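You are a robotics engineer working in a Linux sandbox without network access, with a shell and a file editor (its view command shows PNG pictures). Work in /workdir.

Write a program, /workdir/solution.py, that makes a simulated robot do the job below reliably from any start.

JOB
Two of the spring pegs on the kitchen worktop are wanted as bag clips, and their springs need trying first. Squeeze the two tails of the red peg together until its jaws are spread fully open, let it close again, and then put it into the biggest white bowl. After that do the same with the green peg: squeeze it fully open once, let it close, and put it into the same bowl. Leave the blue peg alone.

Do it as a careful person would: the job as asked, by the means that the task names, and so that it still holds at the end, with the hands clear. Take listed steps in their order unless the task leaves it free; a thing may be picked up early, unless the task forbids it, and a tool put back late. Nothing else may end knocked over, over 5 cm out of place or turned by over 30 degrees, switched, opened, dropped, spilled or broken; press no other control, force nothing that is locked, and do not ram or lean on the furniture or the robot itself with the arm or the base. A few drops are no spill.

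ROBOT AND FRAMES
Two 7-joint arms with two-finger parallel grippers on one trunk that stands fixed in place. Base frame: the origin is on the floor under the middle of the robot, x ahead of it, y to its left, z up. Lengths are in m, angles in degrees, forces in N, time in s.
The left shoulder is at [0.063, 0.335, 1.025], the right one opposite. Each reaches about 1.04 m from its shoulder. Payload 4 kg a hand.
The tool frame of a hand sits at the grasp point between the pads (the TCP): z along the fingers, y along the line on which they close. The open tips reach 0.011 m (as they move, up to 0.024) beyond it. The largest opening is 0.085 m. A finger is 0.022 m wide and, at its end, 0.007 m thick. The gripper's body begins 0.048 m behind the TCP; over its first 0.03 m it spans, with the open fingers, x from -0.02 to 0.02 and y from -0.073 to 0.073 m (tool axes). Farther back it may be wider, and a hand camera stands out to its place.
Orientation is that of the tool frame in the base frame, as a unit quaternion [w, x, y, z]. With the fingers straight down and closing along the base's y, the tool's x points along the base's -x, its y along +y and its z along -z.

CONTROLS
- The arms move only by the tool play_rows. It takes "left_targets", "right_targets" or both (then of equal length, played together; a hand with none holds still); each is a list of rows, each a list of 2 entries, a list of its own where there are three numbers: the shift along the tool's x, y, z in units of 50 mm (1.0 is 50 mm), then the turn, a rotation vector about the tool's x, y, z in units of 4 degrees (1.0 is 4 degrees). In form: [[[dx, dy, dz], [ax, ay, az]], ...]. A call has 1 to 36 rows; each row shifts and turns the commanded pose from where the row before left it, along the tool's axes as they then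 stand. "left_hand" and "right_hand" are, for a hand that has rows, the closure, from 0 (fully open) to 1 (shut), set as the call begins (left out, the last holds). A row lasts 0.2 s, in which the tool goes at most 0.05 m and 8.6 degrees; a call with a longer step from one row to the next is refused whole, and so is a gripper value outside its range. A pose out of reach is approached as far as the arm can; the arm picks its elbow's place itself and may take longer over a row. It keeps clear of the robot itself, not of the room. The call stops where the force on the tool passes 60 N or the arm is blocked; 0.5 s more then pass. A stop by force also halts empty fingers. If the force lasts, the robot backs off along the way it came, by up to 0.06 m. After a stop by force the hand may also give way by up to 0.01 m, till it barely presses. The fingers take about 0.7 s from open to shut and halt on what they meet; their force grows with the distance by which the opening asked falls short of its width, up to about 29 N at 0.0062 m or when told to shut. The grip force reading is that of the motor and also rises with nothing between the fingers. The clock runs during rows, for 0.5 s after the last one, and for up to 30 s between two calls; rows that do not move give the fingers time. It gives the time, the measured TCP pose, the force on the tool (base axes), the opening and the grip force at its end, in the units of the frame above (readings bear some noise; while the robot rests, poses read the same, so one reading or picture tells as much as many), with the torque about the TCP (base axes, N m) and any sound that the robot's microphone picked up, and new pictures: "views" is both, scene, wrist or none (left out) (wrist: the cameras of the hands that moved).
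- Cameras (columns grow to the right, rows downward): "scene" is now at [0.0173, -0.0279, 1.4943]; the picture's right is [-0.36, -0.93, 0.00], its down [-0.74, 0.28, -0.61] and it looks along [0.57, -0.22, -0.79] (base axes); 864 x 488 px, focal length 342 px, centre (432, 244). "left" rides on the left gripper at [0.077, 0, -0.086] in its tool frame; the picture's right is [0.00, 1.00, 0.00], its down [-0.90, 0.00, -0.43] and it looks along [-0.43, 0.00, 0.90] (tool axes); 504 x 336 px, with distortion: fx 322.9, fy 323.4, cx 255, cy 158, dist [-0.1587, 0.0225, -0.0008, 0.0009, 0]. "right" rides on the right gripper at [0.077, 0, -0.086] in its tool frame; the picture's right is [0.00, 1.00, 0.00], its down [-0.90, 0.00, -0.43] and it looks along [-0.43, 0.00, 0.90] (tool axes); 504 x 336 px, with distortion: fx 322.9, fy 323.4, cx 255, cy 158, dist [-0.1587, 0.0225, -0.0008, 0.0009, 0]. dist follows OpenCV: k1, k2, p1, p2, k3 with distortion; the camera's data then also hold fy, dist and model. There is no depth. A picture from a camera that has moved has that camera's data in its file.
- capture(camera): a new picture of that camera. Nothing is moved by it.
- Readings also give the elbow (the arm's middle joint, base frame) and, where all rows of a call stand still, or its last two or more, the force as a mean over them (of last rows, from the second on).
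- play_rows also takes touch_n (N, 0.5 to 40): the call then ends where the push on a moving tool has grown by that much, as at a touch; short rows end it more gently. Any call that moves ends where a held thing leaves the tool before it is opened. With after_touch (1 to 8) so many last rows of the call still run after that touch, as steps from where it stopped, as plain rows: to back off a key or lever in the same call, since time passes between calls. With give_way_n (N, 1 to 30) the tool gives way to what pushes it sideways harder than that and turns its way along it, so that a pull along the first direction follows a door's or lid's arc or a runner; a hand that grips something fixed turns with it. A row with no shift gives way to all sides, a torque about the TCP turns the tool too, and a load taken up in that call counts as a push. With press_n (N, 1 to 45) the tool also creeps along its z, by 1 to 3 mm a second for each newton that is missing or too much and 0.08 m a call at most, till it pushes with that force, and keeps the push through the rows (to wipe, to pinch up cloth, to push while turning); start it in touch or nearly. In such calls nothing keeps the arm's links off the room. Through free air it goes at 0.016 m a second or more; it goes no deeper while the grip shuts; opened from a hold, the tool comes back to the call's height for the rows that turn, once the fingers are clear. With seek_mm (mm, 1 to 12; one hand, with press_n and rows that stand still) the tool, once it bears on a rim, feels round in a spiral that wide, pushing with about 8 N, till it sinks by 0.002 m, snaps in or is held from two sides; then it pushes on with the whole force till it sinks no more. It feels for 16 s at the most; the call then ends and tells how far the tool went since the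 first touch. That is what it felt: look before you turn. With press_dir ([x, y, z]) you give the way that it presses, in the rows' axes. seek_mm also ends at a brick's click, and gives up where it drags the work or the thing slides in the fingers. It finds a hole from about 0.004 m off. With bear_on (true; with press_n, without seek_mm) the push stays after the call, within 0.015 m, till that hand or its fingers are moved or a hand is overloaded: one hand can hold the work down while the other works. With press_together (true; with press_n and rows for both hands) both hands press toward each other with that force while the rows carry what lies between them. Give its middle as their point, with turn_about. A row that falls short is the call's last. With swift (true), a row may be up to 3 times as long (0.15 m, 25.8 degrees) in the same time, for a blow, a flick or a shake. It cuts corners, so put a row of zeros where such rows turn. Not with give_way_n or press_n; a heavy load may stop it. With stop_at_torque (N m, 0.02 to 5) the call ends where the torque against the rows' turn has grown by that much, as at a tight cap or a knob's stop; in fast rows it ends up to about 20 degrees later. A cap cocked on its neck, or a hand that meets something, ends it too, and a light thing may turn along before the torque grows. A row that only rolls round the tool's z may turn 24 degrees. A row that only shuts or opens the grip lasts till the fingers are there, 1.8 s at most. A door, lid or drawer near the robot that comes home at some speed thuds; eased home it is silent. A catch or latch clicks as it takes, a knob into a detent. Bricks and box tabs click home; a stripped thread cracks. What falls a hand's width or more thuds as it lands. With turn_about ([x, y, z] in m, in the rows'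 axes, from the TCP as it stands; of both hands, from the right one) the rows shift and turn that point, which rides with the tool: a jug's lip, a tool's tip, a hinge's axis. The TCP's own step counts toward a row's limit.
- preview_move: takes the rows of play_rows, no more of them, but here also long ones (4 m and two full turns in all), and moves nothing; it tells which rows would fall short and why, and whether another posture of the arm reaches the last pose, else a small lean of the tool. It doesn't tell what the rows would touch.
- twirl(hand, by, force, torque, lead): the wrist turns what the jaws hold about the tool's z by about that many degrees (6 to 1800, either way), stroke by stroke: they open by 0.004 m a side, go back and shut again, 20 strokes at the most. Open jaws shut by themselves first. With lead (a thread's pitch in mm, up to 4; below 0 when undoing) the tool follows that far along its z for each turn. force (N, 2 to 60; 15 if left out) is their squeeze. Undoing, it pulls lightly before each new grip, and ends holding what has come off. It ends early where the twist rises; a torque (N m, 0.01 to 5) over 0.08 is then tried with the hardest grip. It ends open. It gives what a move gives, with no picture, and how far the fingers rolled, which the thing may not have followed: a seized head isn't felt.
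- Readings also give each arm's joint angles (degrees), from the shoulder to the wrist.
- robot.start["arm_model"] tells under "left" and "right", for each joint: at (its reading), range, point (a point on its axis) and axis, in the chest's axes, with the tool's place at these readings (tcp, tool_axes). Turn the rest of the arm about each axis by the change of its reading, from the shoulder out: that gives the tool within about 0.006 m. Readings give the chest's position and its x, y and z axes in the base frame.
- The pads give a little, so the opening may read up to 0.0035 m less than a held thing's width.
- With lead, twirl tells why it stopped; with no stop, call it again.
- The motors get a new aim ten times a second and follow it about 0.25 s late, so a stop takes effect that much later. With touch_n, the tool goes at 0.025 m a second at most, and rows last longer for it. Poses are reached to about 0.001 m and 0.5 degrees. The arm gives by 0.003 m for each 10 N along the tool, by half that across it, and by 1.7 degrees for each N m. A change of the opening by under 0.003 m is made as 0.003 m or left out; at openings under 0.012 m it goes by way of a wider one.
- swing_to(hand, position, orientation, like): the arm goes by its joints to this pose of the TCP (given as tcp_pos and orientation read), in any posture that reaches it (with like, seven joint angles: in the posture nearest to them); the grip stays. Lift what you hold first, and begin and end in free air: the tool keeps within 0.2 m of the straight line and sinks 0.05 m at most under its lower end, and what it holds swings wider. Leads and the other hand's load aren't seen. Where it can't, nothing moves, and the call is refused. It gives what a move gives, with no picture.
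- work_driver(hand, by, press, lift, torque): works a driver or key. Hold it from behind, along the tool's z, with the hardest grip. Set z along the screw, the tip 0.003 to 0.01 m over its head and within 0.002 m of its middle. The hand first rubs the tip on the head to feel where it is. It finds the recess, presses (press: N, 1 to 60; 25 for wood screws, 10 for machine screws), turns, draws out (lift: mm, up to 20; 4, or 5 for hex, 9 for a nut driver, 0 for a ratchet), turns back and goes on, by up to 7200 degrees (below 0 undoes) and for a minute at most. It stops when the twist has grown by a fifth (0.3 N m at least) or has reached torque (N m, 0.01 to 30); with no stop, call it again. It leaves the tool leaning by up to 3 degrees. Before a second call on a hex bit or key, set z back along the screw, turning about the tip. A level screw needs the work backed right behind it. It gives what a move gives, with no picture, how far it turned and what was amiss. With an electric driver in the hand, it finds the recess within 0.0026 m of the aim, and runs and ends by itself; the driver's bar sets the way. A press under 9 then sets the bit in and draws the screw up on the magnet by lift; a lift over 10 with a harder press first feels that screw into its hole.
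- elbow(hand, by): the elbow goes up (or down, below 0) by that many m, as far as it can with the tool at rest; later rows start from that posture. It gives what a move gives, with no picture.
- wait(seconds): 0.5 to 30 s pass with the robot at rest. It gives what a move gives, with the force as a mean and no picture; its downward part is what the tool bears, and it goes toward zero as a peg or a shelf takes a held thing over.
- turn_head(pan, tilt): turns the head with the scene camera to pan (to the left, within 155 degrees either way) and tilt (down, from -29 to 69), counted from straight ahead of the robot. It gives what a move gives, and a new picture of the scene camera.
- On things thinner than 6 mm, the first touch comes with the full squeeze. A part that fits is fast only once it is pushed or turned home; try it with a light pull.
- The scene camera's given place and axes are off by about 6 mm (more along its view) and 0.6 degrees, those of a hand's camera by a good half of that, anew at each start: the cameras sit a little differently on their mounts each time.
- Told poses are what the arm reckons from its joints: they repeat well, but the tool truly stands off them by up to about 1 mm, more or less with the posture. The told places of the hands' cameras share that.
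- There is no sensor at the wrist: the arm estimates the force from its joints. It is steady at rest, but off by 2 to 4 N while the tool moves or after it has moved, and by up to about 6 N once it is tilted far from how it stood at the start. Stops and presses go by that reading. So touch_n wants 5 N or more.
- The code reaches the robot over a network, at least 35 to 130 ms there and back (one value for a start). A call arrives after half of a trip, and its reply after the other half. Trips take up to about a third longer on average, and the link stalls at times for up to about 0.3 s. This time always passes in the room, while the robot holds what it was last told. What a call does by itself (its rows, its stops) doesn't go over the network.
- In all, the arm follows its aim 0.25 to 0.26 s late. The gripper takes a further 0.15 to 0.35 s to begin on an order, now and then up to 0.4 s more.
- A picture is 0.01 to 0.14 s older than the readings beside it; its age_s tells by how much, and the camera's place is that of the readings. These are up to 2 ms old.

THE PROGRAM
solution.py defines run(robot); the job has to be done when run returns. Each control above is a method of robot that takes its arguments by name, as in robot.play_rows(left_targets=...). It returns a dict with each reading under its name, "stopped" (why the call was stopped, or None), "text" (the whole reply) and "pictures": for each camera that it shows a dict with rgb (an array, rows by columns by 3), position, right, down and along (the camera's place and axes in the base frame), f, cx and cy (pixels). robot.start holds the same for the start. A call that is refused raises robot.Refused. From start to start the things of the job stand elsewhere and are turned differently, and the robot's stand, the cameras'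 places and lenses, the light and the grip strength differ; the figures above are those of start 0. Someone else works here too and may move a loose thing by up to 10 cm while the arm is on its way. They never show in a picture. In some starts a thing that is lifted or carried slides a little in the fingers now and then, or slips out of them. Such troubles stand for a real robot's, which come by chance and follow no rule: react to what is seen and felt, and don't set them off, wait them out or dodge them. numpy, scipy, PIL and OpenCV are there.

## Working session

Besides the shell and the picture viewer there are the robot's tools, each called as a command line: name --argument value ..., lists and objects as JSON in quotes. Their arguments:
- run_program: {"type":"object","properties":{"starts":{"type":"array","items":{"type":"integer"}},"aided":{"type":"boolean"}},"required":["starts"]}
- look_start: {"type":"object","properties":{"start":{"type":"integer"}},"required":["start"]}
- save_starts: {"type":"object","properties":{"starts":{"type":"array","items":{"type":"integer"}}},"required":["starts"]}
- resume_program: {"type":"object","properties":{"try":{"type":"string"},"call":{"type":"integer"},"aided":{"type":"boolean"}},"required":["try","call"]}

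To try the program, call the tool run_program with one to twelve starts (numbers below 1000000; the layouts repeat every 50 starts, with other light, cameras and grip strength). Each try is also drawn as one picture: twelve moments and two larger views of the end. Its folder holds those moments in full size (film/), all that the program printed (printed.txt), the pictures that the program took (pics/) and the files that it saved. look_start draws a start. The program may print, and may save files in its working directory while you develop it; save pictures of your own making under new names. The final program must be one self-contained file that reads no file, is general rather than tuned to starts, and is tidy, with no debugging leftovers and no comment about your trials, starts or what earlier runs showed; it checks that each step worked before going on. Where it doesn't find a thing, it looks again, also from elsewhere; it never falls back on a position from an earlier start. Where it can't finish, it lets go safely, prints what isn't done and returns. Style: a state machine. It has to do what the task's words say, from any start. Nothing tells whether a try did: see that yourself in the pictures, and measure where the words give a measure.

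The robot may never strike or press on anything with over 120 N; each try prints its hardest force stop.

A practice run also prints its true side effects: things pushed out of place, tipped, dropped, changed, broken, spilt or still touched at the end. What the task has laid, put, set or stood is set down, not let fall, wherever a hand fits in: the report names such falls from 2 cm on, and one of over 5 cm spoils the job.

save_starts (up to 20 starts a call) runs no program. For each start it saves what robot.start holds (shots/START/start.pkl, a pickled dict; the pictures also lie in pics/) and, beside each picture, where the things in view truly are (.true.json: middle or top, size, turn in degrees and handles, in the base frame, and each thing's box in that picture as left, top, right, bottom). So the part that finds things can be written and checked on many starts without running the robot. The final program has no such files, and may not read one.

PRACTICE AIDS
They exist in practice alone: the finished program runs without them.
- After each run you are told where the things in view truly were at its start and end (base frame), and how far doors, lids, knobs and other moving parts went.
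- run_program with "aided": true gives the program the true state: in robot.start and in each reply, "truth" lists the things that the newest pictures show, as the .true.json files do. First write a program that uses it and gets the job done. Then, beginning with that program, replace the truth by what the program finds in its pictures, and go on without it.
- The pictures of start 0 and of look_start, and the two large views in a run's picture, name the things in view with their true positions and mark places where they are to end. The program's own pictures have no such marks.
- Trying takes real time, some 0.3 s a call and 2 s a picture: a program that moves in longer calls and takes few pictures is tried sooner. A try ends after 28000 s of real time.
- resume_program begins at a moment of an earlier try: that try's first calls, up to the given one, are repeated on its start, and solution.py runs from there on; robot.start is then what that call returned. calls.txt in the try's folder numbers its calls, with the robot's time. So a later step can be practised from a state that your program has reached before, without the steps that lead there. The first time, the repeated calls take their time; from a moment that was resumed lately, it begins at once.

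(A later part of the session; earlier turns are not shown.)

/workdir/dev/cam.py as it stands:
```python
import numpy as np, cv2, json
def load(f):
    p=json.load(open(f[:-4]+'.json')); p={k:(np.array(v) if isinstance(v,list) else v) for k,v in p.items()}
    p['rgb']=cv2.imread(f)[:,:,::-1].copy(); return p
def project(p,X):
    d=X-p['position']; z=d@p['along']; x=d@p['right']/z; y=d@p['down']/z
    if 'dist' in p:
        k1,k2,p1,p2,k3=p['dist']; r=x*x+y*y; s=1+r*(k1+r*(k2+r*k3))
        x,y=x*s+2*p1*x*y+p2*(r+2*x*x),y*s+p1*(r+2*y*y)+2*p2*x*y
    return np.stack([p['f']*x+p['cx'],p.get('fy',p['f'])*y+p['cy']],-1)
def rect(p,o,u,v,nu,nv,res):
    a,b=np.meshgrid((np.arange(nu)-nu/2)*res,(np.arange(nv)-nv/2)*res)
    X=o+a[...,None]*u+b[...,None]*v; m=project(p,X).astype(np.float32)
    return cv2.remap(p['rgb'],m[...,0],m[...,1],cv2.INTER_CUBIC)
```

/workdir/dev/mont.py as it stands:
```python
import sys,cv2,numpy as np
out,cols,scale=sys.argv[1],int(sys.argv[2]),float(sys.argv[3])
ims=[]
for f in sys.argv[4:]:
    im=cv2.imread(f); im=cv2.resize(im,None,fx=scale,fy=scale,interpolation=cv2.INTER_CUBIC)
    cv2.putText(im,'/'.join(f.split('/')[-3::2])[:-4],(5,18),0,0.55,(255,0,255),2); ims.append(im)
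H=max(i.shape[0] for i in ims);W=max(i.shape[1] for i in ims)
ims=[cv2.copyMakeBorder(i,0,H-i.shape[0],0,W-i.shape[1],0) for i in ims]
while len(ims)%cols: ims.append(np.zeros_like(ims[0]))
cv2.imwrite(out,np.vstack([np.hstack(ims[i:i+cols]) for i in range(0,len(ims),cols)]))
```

View /workdir/dev/a.png

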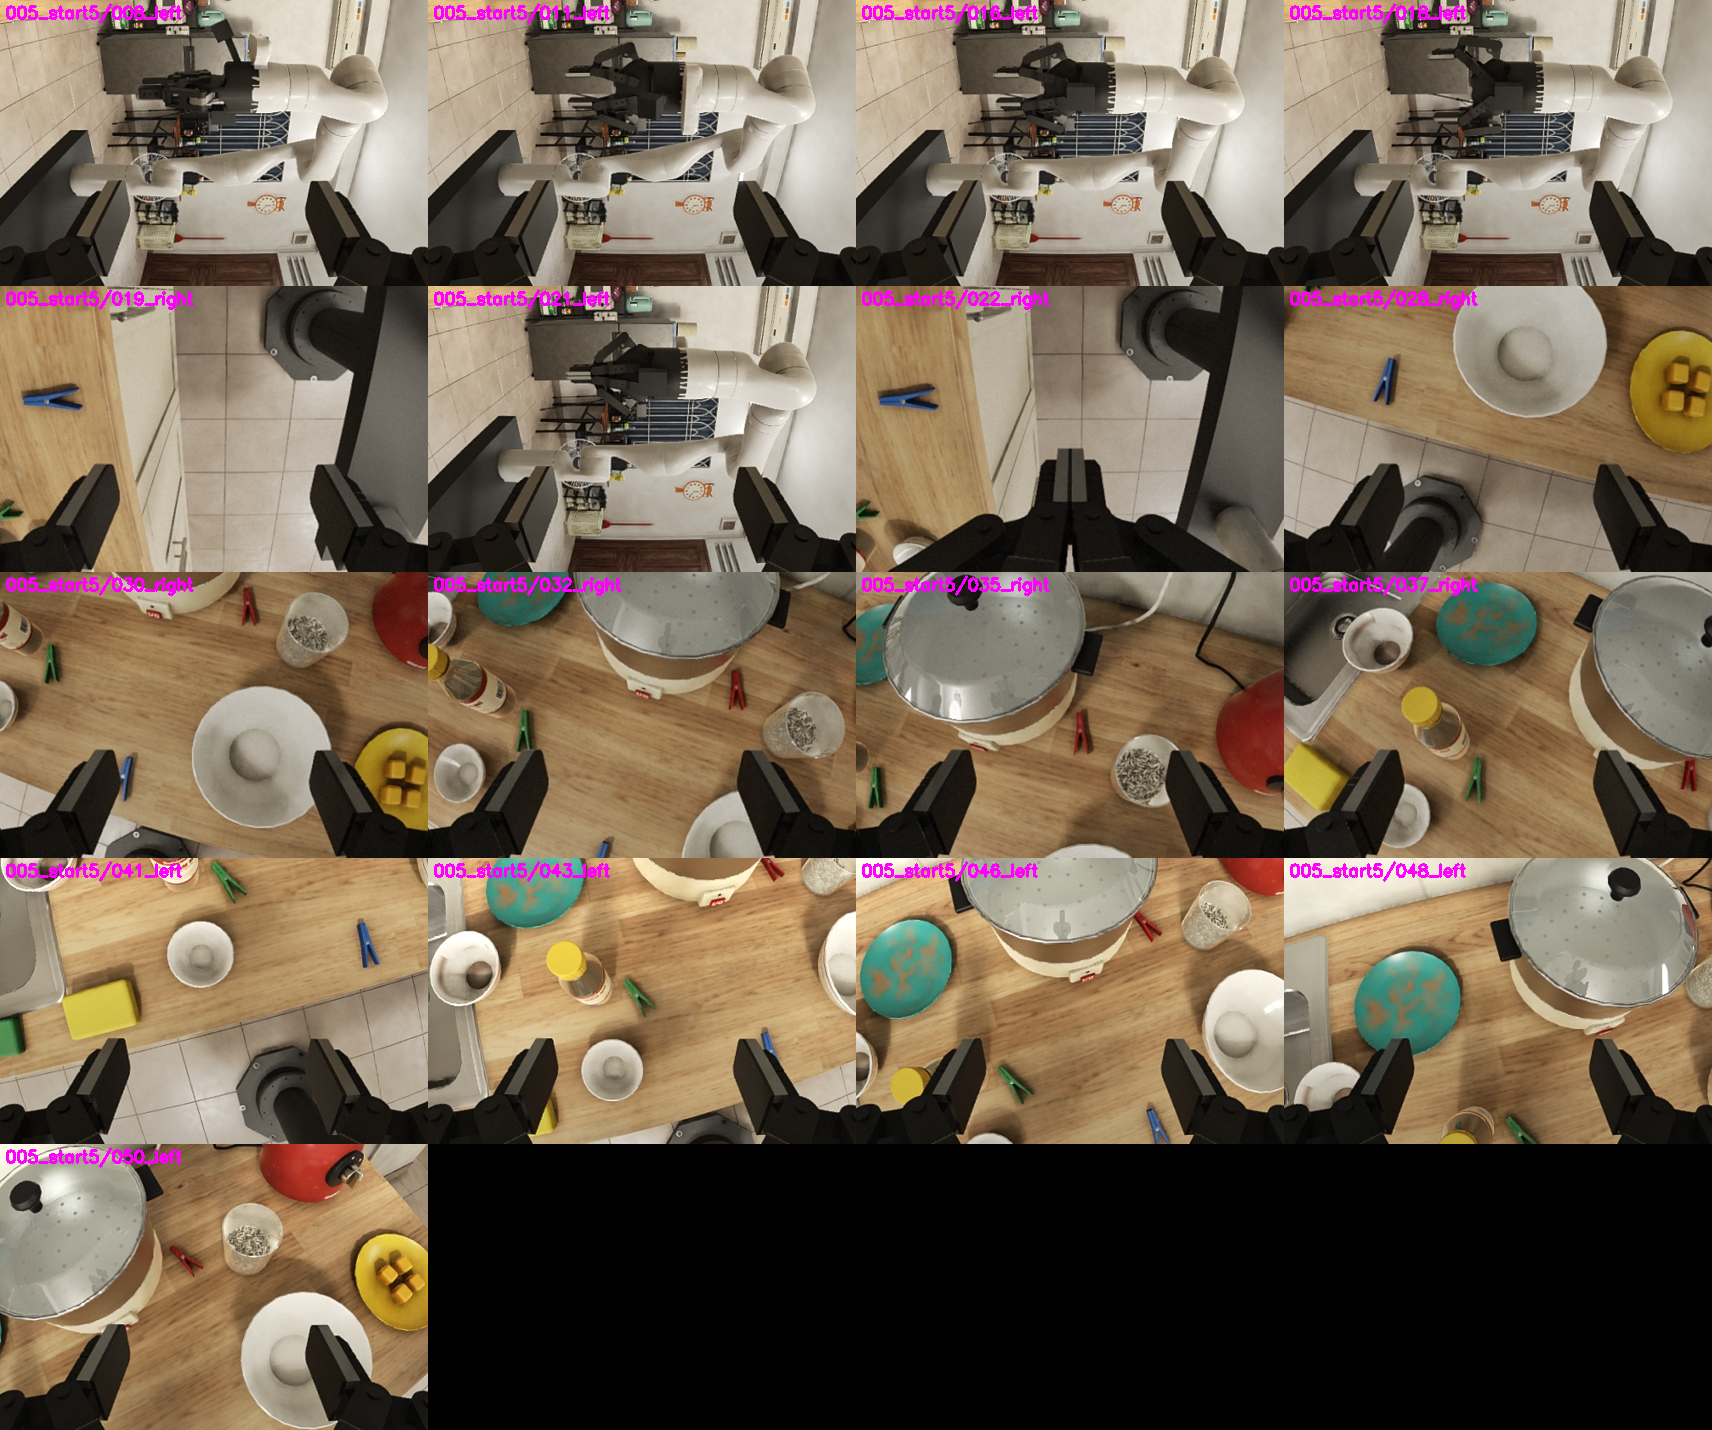

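```bash
cd /workdir; python3 - <<'EOF'
exec(open('/workdir/dev/cam.py').read())
out=[]
for n in ('008','016','021'):
    p=load(f'/workdir/runs/005_start5/pics/{n}_left.png')
    im=rect(p,np.array([0.42,-0.05,1.08+0.14]),np.array([1.,0,0]),np.array([0,0,-1.]),520,800,0.0005)
    im=(255*(im/255.)**0.6).astype(np.uint8)
    for i in range(20,520,40): cv2.line(im,(i,0),(i,800),(0,255,0) if i!=260 else (0,0,255),1)
    for i in range(0,800,40): cv2.line(im,(0,i),(800,i),(0,255,0) if i!=680 else (0,0,255),1); cv2.putText(im,str((i-680)//2),(0,i),0,0.5,(255,0,0),2)
    out.append(im[:,:,::-1])
cv2.imwrite('/workdir/dev/a.png',np.hstack(out))
EOF
```

```text
(no output)
```

View /workdir/dev/a.png

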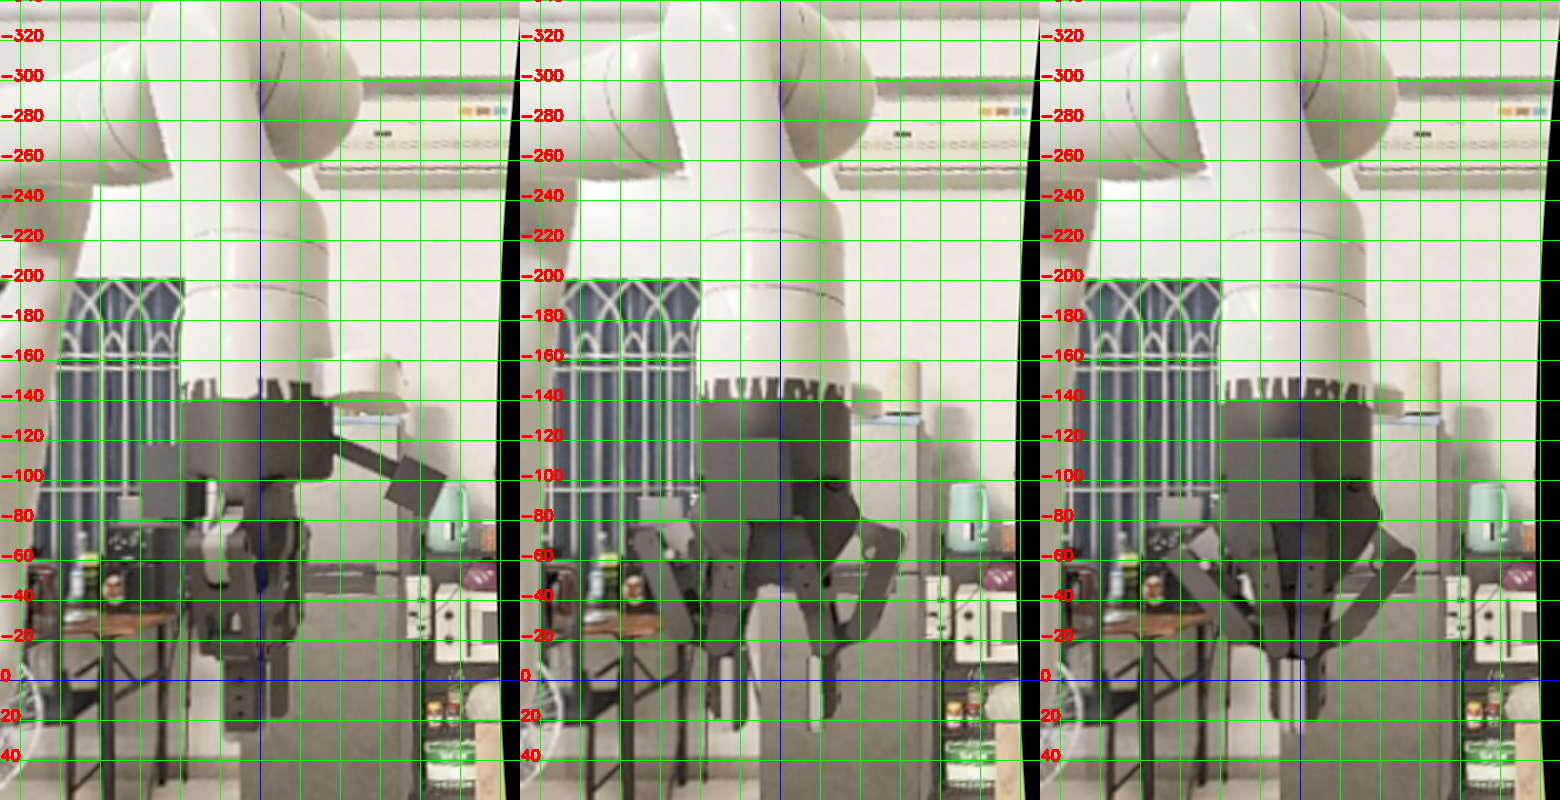

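```bash
cd /workdir; cat > dev/study.py <<'EOF'
import numpy as np, json, pickle
from scipy import ndimage as ndi
from scipy.spatial.transform import Rotation as Rot
def truth(i):
    T=json.load(open(f'/workdir/shots/{i}/pics/000_scene.true.json'))['things']
    lv={t['name']:t for t in T if 'lever' in t['name']}; cp=[t for t in T if t['name']=='clothes peg']
    out={}
    for n,c in (('first','red'),('fifth','green'),('fourth','blue')):
        pv=np.array(lv[n+' peg lever']['pivot'][:2]); b=min(cp,key=lambda t:np.linalg.norm(np.array(t['centre'][:2])-pv))
        out[c]=(pv,b['yaw'])
    out['off']=np.round(out['blue'][0]-[0.542,-0.03],2)
    out['bowl']=np.array([t for t in T if t['name']=='noodle bowl'][0]['centre'][:2])
    return out
def hmap(tr,X,Y,skip=None):
    H=np.zeros_like(X);o=tr['off']
    def cyl(c,r,h,off=True):
        c=np.array(c)+(o if off else 0);m=np.hypot(X-c[0],Y-c[1])<r;H[m]=np.maximum(H[m],h)
    cyl((.89,-.01),.11,.175);cyl((.89,-.01),.08,.2);cyl((.89,-.01),.02,.22)
    for s in(-1,1):
        for dx in(-.012,.012): cyl((.89+dx,-.01+s*.115),.017,.155)
    cyl((.785,-.01),.012,.05)
    cyl((.8,-.23),.042,.085);cyl((.7,.2),.027,.125);cyl((.7,.2),.018,.171);cyl((.58,.2),.042,.033)
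    cyl((.89,-.43),.09,.4);cyl((.9,.25),.08,.02);cyl((.78,.39),.058,.055);cyl((.63,-.43),.085,.03)
    H[(abs(X-.545-o[0])<.03)&(abs(Y-.35-o[1])<.046)]=.03
    cyl(tr['bowl'],.085,.071,False)
    for c in('red','green','blue'):
        if c==skip: continue
        p,y=tr[c];u=np.array([np.cos(np.radians(y)),np.sin(np.radians(y))])
        a=(X-p[0])*u[0]+(Y-p[1])*u[1];b=-(X-p[0])*u[1]+(Y-p[1])*u[0]
        m=(a>-.028)&(a<.035)&(abs(b)<np.interp(a,[-.028,0,.035],[.004,.006,.011]));H[m]=np.maximum(H[m],.011)
    return H
def tip(w): return 0.011+np.sqrt(0.0575**2-(w/2-0.0057)**2)-0.044
def hand(w):
    t=tip(w);S=[]
    for s in(-1,1):
        for x in(-.0075,0,.0075):
            for z in(.0035,.012,.022,.032): S.append((x,s*(w/2+.0035),t-z,.004))
            for z in(.011,.022,.032): S.append((x*.8,s*(w/2+.01),t-z,.005))
        for x in(-.009,.009):
            S.append((x,s*(w/2+.01),t-.045,.011))
            S.append((x,s*(w/4+.015),-.045,.012))
        for f in np.linspace(0,1,4): S.append((0,s*((w/2+.022)*(1-f)+.054*f),(t-.046)*(1-f)-.066*f,.013))
        S.append((0,s*.022,-.075,.024))
    for z in(-.115,-.14,-.17,-.2,-.23): S.append((0,0,z,.04))
    S+=[(0,0,-.27,.055),(0,0,-.31,.062),(.078,0,-.097,.021),(.05,0,-.11,.012)]
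    for y in(-.03,0,.03): S.append((.056,y,-.149,.022))
    return np.array(S)
if __name__=='__main__':
  res=.003;xs=np.arange(.3,1.1,res);ys=np.arange(-.5,.55,res);zs=np.arange(0,.4,res);X,Y=np.meshgrid(xs,ys,indexing='ij')
  for i in range(20):
    tr=truth(i)
    for c in('red','green'):
        H=hmap(tr,X,Y,c);D=ndi.distance_transform_edt(~(zs[None,None]<H[...,None])).astype(np.float32)*res-res/2
        p,yaw=tr[c];u=np.array([np.cos(np.radians(yaw)),np.sin(np.radians(yaw)),0]);best={}
        for kind,along,mis,w in [('tail',.033,0,.034),('jaw',-.01,0,.026)]+[('turn',-.002,m,.04) for m in(-20,20)]+[('turn',0,m,.058) for m in(-40,40)]+[('len',.003,m,.08) for m in(80,90,100)]:
          S=hand(w)
          for flip in(0,180):
            for pitch in range(-60,61,5):
              for roll in((-10,-5,0,5,10) if w<.05 else (0,)):
                R=Rot.from_euler('z',yaw+mis+flip,degrees=True)*Rot.from_euler('x',roll,degrees=True)*Rot.from_euler('y',-pitch,degrees=True)*Rot.from_euler('x',180,degrees=True)
                R=R.as_matrix();cpt=np.array([-np.sign(pitch)*min(.011,abs(pitch)/30*.011),0,tip(w)])
                pos=np.r_[p,0]+u*along-R@cpt
                cor=np.array([[x,s*(w/2+.007),tip(w)] for x in(-.011,.011) for s in(-1,1)])@R.T
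                pos[2]=.0015-cor[:,2].min()
                P=S[:,:3]@R.T+pos
                if (P[:,2]-S[:,3])[S[:,3]>.01].min()<.004: continue
                wr=pos-R[:,2]*.3095
                for h,sy in(('L',.332),('R',-.332)):
                    d=np.linalg.norm(wr-[.06,sy,.115])
                    if d>.728: continue
                    cl=min((ndi.map_coordinates(D,((P-R[:,2]*b-[xs[0],ys[0],0])/res).T,order=0,mode='nearest')-S[:,3]).min() for b in(0,.015,.03,.06))
                    sc=min(cl,.02)-abs(pitch)*1e-4-abs(roll)*3e-4-abs(mis)*1e-5
                    if kind not in best or sc>best[kind][0]: best[kind]=(sc,f'{h} cl{cl*1000:.0f} m{mis} p{pitch} r{roll}')
        print(i,c,' | '.join(f'{k}: {v[1]}' for k,v in best.items()),flush=True)
EOF
time python3 dev/study.py
```

```text
0 red tail: R cl47 m0 p-5 r0 | jaw: R cl32 m0 p0 r0 | turn: R cl32 m-20 p0 r0 | len: R cl28 m80 p0 r0
0 green tail: L cl3 m0 p5 r-10 | jaw: L cl21 m0 p0 r-10 | turn: R cl19 m-20 p-20 r-10 | len: L cl23 m100 p0 r0
1 red tail: R cl16 m0 p25 r-5 | jaw: L cl0 m0 p-5 r-5 | turn: L cl5 m40 p30 r0 | len: L cl22 m80 p5 r0
1 green tail: L cl43 m0 p0 r0 | jaw: L cl39 m0 p0 r0 | turn: L cl36 m-20 p0 r0 | len: L cl69 m80 p0 r0
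2 red tail: L cl19 m0 p-25 r0 | jaw: L cl17 m0 p-50 r-10 | turn: L cl18 m40 p-10 r0 | len: L cl11 m80 p0 r0
2 green tail: L cl20 m0 p15 r0 | jaw: L cl23 m0 p35 r10 | turn: L cl21 m40 p-5 r0 | len: L cl21 m80 p-5 r0
3 red tail: L cl34 m0 p10 r0 | jaw: L cl46 m0 p0 r0 | turn: L cl39 m-20 p5 r0 | len: L cl49 m80 p-5 r0
3 green tail: L cl19 m0 p-25 r5 | jaw: L cl57 m0 p0 r0 | turn: L cl39 m-20 p0 r0 | len: L cl21 m80 p-10 r0
4 red tail: L cl35 m0 p0 r0 | jaw: L cl55 m0 p0 r0 | turn: L cl40 m-20 p0 r0 | len: L cl56 m80 p0 r0
4 green tail: R cl-3 m0 p40 r-10 | jaw: R cl3 m0 p35 r-10 | turn: L cl14 m20 p30 r10 | len: L cl36 m80 p-15 r0
5 red tail: R cl-10 m0 p-25 r10 | jaw: R cl-11 m0 p-35 r0 | turn: R cl-6 m20 p-30 r5
5 green tail: L cl19 m0 p0 r-5 | jaw: L cl8 m0 p55 r0 | turn: L cl18 m40 p55 r0 | len: L cl-3 m80 p0 r0
6 red tail: L cl18 m0 p-25 r5 | jaw: L cl23 m0 p-5 r10 | turn: R cl20 m40 p0 r0 | len: L cl17 m100 p20 r0
6 green tail: L cl20 m0 p-5 r-5 | jaw: L cl20 m0 p0 r-5 | turn: L cl20 m-40 p0 r0 | len: L cl38 m80 p0 r0
7 red tail: L cl-10 m0 p15 r-10 | jaw: L cl3 m0 p60 r10 | turn: R cl4 m20 p60 r0 | len: L cl-20 m90 p-20 r0
7 green tail: L cl24 m0 p0 r0 | jaw: L cl-1 m0 p0 r0 | turn: L cl18 m40 p-5 r0 | len: L cl18 m80 p55 r0
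8 red tail: L cl73 m0 p0 r0 | jaw: L cl30 m0 p0 r0 | turn: L cl34 m-20 p0 r0 | len: L cl7 m100 p-20 r0
8 green tail: L cl23 m0 p20 r0 | jaw: L cl22 m0 p-10 r10 | turn: L cl24 m20 p15 r0 | len: R cl14 m80 p-10 r0
9 red tail: L cl16 m0 p0 r10 | jaw: L cl20 m0 p5 r5 | turn: L cl25 m40 p0 r0 | len: L cl21 m80 p0 r0
9 green tail: L cl6 m0 p0 r-5 | jaw: L cl21 m0 p-10 r0 | turn: L cl19 m-20 p-15 r-5 | len: R cl19 m90 p55 r0
10 red tail: L cl19 m0 p0 r0 | jaw: L cl13 m0 p-15 r-10 | turn: L cl11 m40 p15 r0 | len: L cl21 m80 p0 r0
10 green tail: L cl15 m0 p-10 r10 | jaw: L cl9 m0 p-5 r5 | turn: L cl7 m40 p-20 r0 | len: L cl29 m80 p0 r0
11 red tail: L cl23 m0 p0 r0 | jaw: L cl21 m0 p0 r0 | turn: L cl21 m40 p-10 r0 | len: L cl22 m100 p5 r0
11 green tail: L cl22 m0 p0 r0 | jaw: L cl30 m0 p-5 r0 | turn: L cl26 m-20 p0 r0 | len: L cl18 m100 p55 r0
12 red tail: L cl-4 m0 p5 r10 | jaw: L cl13 m0 p0 r10 | turn: L cl14 m20 p5 r10 | len: L cl28 m80 p10 r0
12 green tail: L cl18 m0 p10 r0 | jaw: L cl18 m0 p10 r-10 | turn: L cl15 m20 p15 r-10 | len: L cl27 m80 p0 r0
13 red tail: L cl54 m0 p0 r0 | jaw: L cl50 m0 p0 r0 | turn: L cl60 m-20 p0 r0 | len: L cl42 m80 p0 r0
13 green tail: L cl10 m0 p5 r-10 | jaw: L cl20 m0 p5 r-10 | turn: L cl20 m-40 p5 r0 | len: L cl14 m100 p-20 r0
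14 red tail: L cl30 m0 p0 r0 | jaw: L cl36 m0 p0 r0 | turn: L cl52 m-20 p0 r0 | len: L cl20 m100 p30 r0
14 green tail: L cl22 m0 p-5 r5 | jaw: L cl20 m0 p-25 r10 | turn: L cl27 m-40 p-10 r0 | len: L cl22 m80 p-10 r0
15 red tail: L cl8 m0 p-30 r10 | jaw: L cl19 m0 p0 r0 | turn: L cl24 m40 p0 r0 | len: L cl18 m80 p-10 r0
15 green tail: L cl0 m0 p45 r0 | jaw: L cl-15 m0 p0 r-10 | turn: L cl-7 m40 p-30 r0 | len: L cl22 m90 p-25 r0
16 red tail: L cl-1 m0 p45 r10 | jaw: L cl18 m0 p50 r10 | turn: L cl13 m40 p55 r0 | len: R cl22 m80 p-10 r0
16 green tail: L cl24 m0 p0 r0 | jaw: L cl29 m0 p0 r0 | turn: L cl24 m-20 p0 r0 | len: L cl45 m80 p0 r0
17 red tail: L cl11 m0 p-20 r0 | jaw: L cl21 m0 p-15 r0 | turn: L cl30 m-20 p-5 r0 | len: L cl16 m80 p0 r0
17 green tail: R cl8 m0 p-5 r-10 | jaw: L cl29 m0 p0 r0 | turn: L cl32 m20 p0 r0 | len: L cl26 m80 p0 r0
18 red tail: R cl25 m0 p15 r0 | jaw: L cl11 m0 p40 r-10 | turn: L cl16 m-40 p-35 r0 | len: L cl-11 m100 p45 r0
18 green tail: L cl38 m0 p0 r0 | jaw: L cl69 m0 p0 r0 | turn: L cl60 m-20 p0 r0 | len: L cl27 m80 p0 r0
19 red tail: L cl17 m0 p10 r10 | jaw: L cl1 m0 p-10 r-10 | turn: L cl10 m40 p-15 r0 | len: L cl16 m80 p-5 r0
19 green tail: L cl6 m0 p0 r10 | jaw: L cl8 m0 p15 r5 | turn: L cl12 m20 p10 r0 | len: L cl-1 m80 p-45 r0
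real	0m49.178s
user	0m42.335s
sys	0m6.899s
```

```bash
cd /workdir; cat > dev/e4.py <<'EOF'
import numpy as np, cv2, pickle
from scipy.spatial.transform import Rotation as Rot
SIDE={'left':1,'right':-1}
def attitude(lean_x,lean_y,spin):
    return Rot.from_rotvec(np.radians([lean_y,-lean_x,0]))*Rot.from_euler('xz',[180,spin],degrees=True)
def rot_of(q): return Rot.from_quat([q[1],q[2],q[3],q[0]])
def pose_of(o,h):
    r=rot_of(o[h+'_orientation']);z=r.apply([0,0,1]);t=np.degrees(np.arccos(np.clip(-z[2],-1,1)))
    l=z[:2]/max(np.hypot(*z[:2]),1e-9)*t
    x=Rot.from_rotvec(np.radians([l[1],-l[0],0])).inv().apply(r.apply([1,0,0]))
    return np.r_[o[h+'_tcp_pos'],l,np.degrees(np.arctan2(x[1],x[0]))]
def rows(a,b,step=.04):
    d=b-a;n=int(max(1,np.ceil(np.linalg.norm(d[:3])/step),np.ceil((np.linalg.norm(d[3:5])+abs(d[5]))/8)))
    P=[a+d*i/n for i in range(n+1)];out=[]
    for p,q in zip(P,P[1:]):
        r=attitude(*p[3:]).inv()
        out.append([(r.apply(q[:3]-p[:3])/.05).tolist(),(np.degrees((r*attitude(*q[3:])).as_rotvec())/4).tolist()])
    return out
LOOK=[(.50,.28,1.2,39,-10,-10),(.50,.15,1.2,20,-5,-15),(.50,.06,1.2,39,-10,-10),(.62,.10,1.2,27,-10,-20),(.74,.03,1.2,38,-18,-20),(.80,.14,1.2,44,-10,-10),(.69,.25,1.2,31,-12,-15)]
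PARK=(.36,.44,1.2,10,0,0)
def run(robot):
    log=[]
    for h,s in SIDE.items():
        p=np.array(PARK)*[1,s,1,1,s,s];x,y,z,w=attitude(*p[3:]).as_quat()
        o=robot.swing_to(hand=h,position=p[:3].tolist(),orientation=[w,x,y,z],like=[-20,0,0,80,0,90,20])
        print(h,o[h+'_joint angles'],o['time'])
    o=robot.turn_head(pan=0,tilt=42);log.append(('scene',o))
    for h,s in SIDE.items():
        for v in LOOK+[PARK]:
            p=np.array(v)*[1,s,1,1,s,s]
            o=robot.play_rows(**{h+'_targets':rows(pose_of(o,h),p)},views='wrist' if v!=PARK else 'none')
            print(h,np.round(pose_of(o,h)-p,3),o[h+'_joint angles'],o['stopped'],o['time'])
            if v!=PARK: log.append((h,o))
    pickle.dump((robot.start['truth'],log),open('survey.pkl','wb'))
EOF
cp dev/e4.py solution.py
```

```text
(no output)
```

run_program --starts '[5,7]' --aided true

```text
start 5: the program ran to its end; ended at 43 s after 19 calls; force stops 0; side effects: none; picture: runs/006_start5/film.png
truly, at the start (base frame, m): first peg lever middle [0.89, -0.133, 0.915], turned to -0.0 degrees (shut 0.0, open 24.0); clothes peg middle [0.892, -0.143, 0.915], turned -163.0 degrees; noodle bowl middle [0.671, -0.203, 0.946], turned 23.0 degrees; fifth peg lever middle [0.722, 0.145, 0.915], turned to -0.0 degrees (shut 0.0, open 24.0); clothes peg middle [0.724, 0.135, 0.915], turned -157.0 degrees; clothes peg middle [0.589, -0.036, 0.915], turned 180.0 degrees; fourth peg lever middle [0.591, -0.025, 0.915], turned to -0.0 degrees (shut 0.0, open 24.0); dipping dish middle [0.63, 0.2, 0.927], turned 180.0 degrees; dipping sauce bottle lid middle [0.75, 0.2, 1.073], turned -90.0 degrees; dish sponge middle [0.595, 0.35, 0.925]
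truly, at the end (base frame, m): first peg lever middle [0.89, -0.133, 0.915], turned to -0.0 degrees (shut 0.0, open 24.0); clothes peg middle [0.892, -0.143, 0.915], turned -163.0 degrees; noodle bowl middle [0.671, -0.203, 0.946], turned 23.0 degrees; fifth peg lever middle [0.722, 0.145, 0.915], turned to -0.0 degrees (shut 0.0, open 24.0); clothes peg middle [0.724, 0.135, 0.915], turned -157.0 degrees; dish sponge middle [0.595, 0.35, 0.925]; green scouring sponge middle [0.595, 0.53, 0.922]; mango cube middle [0.662, -0.414, 0.925], turned -171.0 degrees; mango cube middle [0.663, -0.449, 0.925], turned -176.0 degrees; mango plate middle [0.68, -0.43, 0.919], turned 171.0 degrees; mango cube middle [0.699, -0.449, 0.925], turned 180.0 degrees; mango cube middle [0.7, -0.412, 0.925], turned -169.0 degrees
truly, parts that move: first peg lever turns from 0 (shut) to 24 (open) degrees: -0 at the start, -0 to -0 on the way, -0 at the end; fifth peg lever turns from 0 (shut) to 24 (open) degrees: -0 at the start, -0 to -0 on the way, -0 at the end; fourth peg lever turns from 0 (shut) to 24 (open) degrees: -0 at the start, -0 to -0 on the way, -0 at the end; steamer switch slides from 0 (shut) to 2 (open) mm: -0 at the start, -0 to -0 on the way, -0 at the end; blender speed dial turns from 0 (shut) to 120 (open) degrees: 0 at the start, 0 to 0 on the way, 0 at the end; blender drive turns from 0 (shut) to 180 (open) degrees: -0 at the start, -0 to -0 on the way, -0 at the end
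left [-20.3, -5.2, 3.5, 83.9, -3.6, 92.3, 23.3] 6.8
right [-20.5, -5.4, 3.3, 84.2, -3.5, 91.9, 23.4] 13.8
left [-0.001 -0.     0.    -0.049  0.005 -0.024] [-10.7, -9.3, -8.3, 99.8, -15.3, 51.2, 17.6] None 16.8
left [ 0.001 -0.     0.     0.386  0.095 -0.074] [3.3, 9.2, -26.7, 73.0, 9.8, 78.5, -14.2] None 18.2
left [ 0.    -0.     0.    -0.276  0.19   0.108] [13.6, 3.7, -30.1, 88.1, 24.6, 54.8, -41.3] None 19.5
left [-0.001  0.001  0.001 -0.013 -0.345 -0.229] [4.7, 23.0, -31.4, 59.5, 17.4, 72.1, -12.0] None 20.9
left [ 0.    -0.001  0.001  0.059  0.219  0.005] [11.6, 35.1, -28.5, 47.1, 21.9, 59.1, -13.4] None 22.2
left [ 0.001  0.001 -0.001 -0.038 -0.385  0.184] [4.6, 35.6, -24.1, 48.1, 22.1, 54.0, -14.9] None 23.6
left [-0.    -0.     0.001  0.407  0.156  0.111] [-16.2, 25.5, -34.2, 58.8, 9.6, 66.1, 2.6] None 25.0
left [-0.001  0.001  0.001 -0.244  0.105 -0.115] [-46.3, -5.0, -19.1, 83.3, -6.0, 92.6, 26.5] None 27.8
right [ 0.001  0.     0.001 -0.045 -0.14  -0.351] [-10.9, -9.1, -8.6, 99.4, -15.1, 51.5, 17.0] None 29.7
right [-0.    -0.     0.     0.162 -0.124  0.074] [3.4, 9.2, -26.4, 72.7, 9.6, 78.9, -13.9] None 31.2
right [ 0.    -0.001  0.    -0.215  0.282 -0.108] [13.4, 3.5, -29.8, 88.4, 23.9, 54.2, -40.8] None 32.6
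right [ 0.     0.     0.     0.055 -0.062 -0.025] [5.6, 23.0, -30.5, 59.2, 17.5, 72.3, -12.3] None 33.9
right [-0.001 -0.001  0.001  0.19  -0.24  -0.126] [11.6, 34.6, -27.9, 48.0, 21.4, 58.6, -13.5] None 36.0
right [ 0.001  0.002 -0.     0.056  0.112  0.31 ] [5.4, 35.8, -23.4, 47.3, 22.0, 54.5, -14.3] None 38.2
right [ 0.001 -0.    -0.001 -0.175  0.495 -0.008] [-16.7, 26.2, -34.8, 58.3, 9.4, 66.7, 2.8] None 40.3
right [-0.002  0.     0.001 -0.016  0.115 -0.   ] [-47.3, -5.3, -19.4, 83.6, -6.6, 92.5, 27.0] None 43.0

start 7: the program ran to its end; ended at 44 s after 19 calls; force stops 0; side effects: none; picture: runs/006_start7/film.png
truly, at the start (base frame, m): first peg lever middle [0.826, 0.223, 0.915], turned to -0.0 degrees (shut 0.0, open 24.0); clothes peg middle [0.82, 0.231, 0.915], turned 47.0 degrees; noodle bowl middle [0.676, -0.177, 0.946], turned 94.0 degrees; fifth peg lever middle [0.565, 0.281, 0.915], turned to -0.0 degrees (shut 0.0, open 24.0); clothes peg middle [0.554, 0.281, 0.915], turned 98.0 degrees; clothes peg middle [0.589, 0.014, 0.915], turned 180.0 degrees; fourth peg lever middle [0.591, 0.025, 0.915], turned to -0.0 degrees (shut 0.0, open 24.0); dipping dish middle [0.63, 0.25, 0.927], turned 180.0 degrees; dish sponge middle [0.595, 0.4, 0.925]; dipping sauce bottle lid middle [0.75, 0.25, 1.073], turned -90.0 degrees; dipping sauce bottle middle [0.75, 0.25, 0.994], turned -90.0 degrees
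truly, at the end (base frame, m): first peg lever middle [0.826, 0.223, 0.915], turned to -0.0 degrees (shut 0.0, open 24.0); clothes peg middle [0.82, 0.231, 0.915], turned 47.0 degrees; noodle bowl middle [0.676, -0.177, 0.946], turned 94.0 degrees; fifth peg lever middle [0.565, 0.281, 0.915], turned to -0.0 degrees (shut 0.0, open 24.0); clothes peg middle [0.554, 0.281, 0.915], turned 98.0 degrees; dish sponge middle [0.595, 0.4, 0.925]; green scouring sponge middle [0.595, 0.58, 0.922]; mango cube middle [0.663, -0.399, 0.925], turned -176.0 degrees; mango cube middle [0.662, -0.364, 0.925], turned -171.0 degrees; dipping dish middle [0.63, 0.25, 0.927], turned 180.0 degrees; mango plate middle [0.68, -0.38, 0.919], turned 171.0 degrees; mango cube middle [0.699, -0.399, 0.925], turned 180.0 degrees; mango cube middle [0.7, -0.362, 0.925], turned -169.0 degrees
truly, parts that move: first peg lever turns from 0 (shut) to 24 (open) degrees: -0 at the start, -0 to -0 on the way, -0 at the end; fifth peg lever turns from 0 (shut) to 24 (open) degrees: -0 at the start, -0 to -0 on the way, -0 at the end; fourth peg lever turns from 0 (shut) to 24 (open) degrees: -0 at the start, -0 to -0 on the way, -0 at the end; steamer switch slides from 0 (shut) to 2 (open) mm: -0 at the start, -0 to -0 on the way, -0 at the end; blender speed dial turns from 0 (shut) to 120 (open) degrees: 0 at the start, 0 to 0 on the way, 0 at the end; blender drive turns from 0 (shut) to 180 (open) degrees: -0 at the start, -0 to -0 on the way, -0 at the end
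left [-20.6, -5.2, 3.0, 84.0, -3.5, 92.2, 23.2] 7.8
right [-20.4, -5.3, 3.2, 84.1, -3.5, 92.1, 23.1] 14.4
left [-0.001  0.     0.002  0.063 -0.154  0.219] [-11.2, -9.4, -8.5, 99.6, -15.7, 51.5, 17.7] None 17.5
left [ 0.001  0.    -0.001  0.416  0.249  0.157] [3.0, 9.3, -27.1, 73.0, 10.0, 78.5, -14.4] None 18.9
left [-0.001 -0.     0.001 -0.113 -0.424 -0.267] [12.9, 3.2, -30.3, 88.7, 23.9, 53.9, -40.6] None 20.4
left [-0.     0.    -0.    -0.185 -0.015  0.025] [5.1, 23.2, -31.2, 59.1, 17.7, 72.5, -12.4] None 21.8
left [ 0.    -0.    -0.001  0.084  0.256  0.126] [11.6, 35.0, -28.4, 47.6, 22.0, 58.7, -13.7] None 23.3
left [-0.    -0.     0.     0.059 -0.406 -0.445] [4.7, 35.5, -24.2, 47.9, 22.2, 54.2, -14.3] None 24.7
left [-0.    -0.001  0.     0.143 -0.001  0.245] [-16.4, 25.8, -34.8, 58.5, 9.9, 66.5, 2.2] None 26.8
left [-0.001 -0.002  0.002 -0.13   0.239  0.115] [-46.6, -5.1, -19.7, 83.2, -5.9, 92.8, 26.0] None 29.5
right [-0.001  0.     0.002  0.29   0.053 -0.219] [-10.9, -9.5, -8.4, 99.9, -15.5, 51.1, 17.5] None 31.5
right [-0.     0.    -0.001 -0.084 -0.019  0.189] [3.3, 9.5, -26.7, 72.6, 9.6, 79.1, -14.0] None 33.0
right [ 0.    -0.001  0.    -0.049 -0.291 -0.108] [13.6, 3.6, -30.1, 88.3, 24.9, 54.6, -41.4] None 34.4
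right [-0.     0.    -0.    -0.028  0.371  0.345] [5.0, 23.1, -31.2, 59.5, 17.4, 72.0, -11.9] None 35.7
right [-0.     0.     0.001 -0.104 -0.145 -0.027] [11.6, 35.1, -28.3, 47.1, 21.5, 59.2, -13.3] None 37.1
right [ 0.    -0.    -0.     0.26  -0.123 -0.05 ] [5.2, 35.4, -23.5, 48.2, 22.4, 53.9, -15.0] None 39.2
right [-0.001  0.    -0.     0.11   0.147 -0.127] [-16.7, 25.7, -34.6, 58.9, 9.3, 66.1, 2.7] None 40.7
right [ 0.002  0.     0.    -0.244  0.125  0.115] [-46.7, -4.7, -19.6, 83.1, -6.1, 92.6, 26.4] None 44.0
```

```bash
cd /workdir; sed -i '/print(/d' solution.py; ls runs/006_start7; python3 dev/mont.py dev/a.png 4 0.85 $(ls runs/006_start7/pics/*.png | grep -v scene | grep -v 000_ | head -20)
```

```text
calls.txt
film
film.png
pics
printed.txt
solution.py
survey.pkl
```

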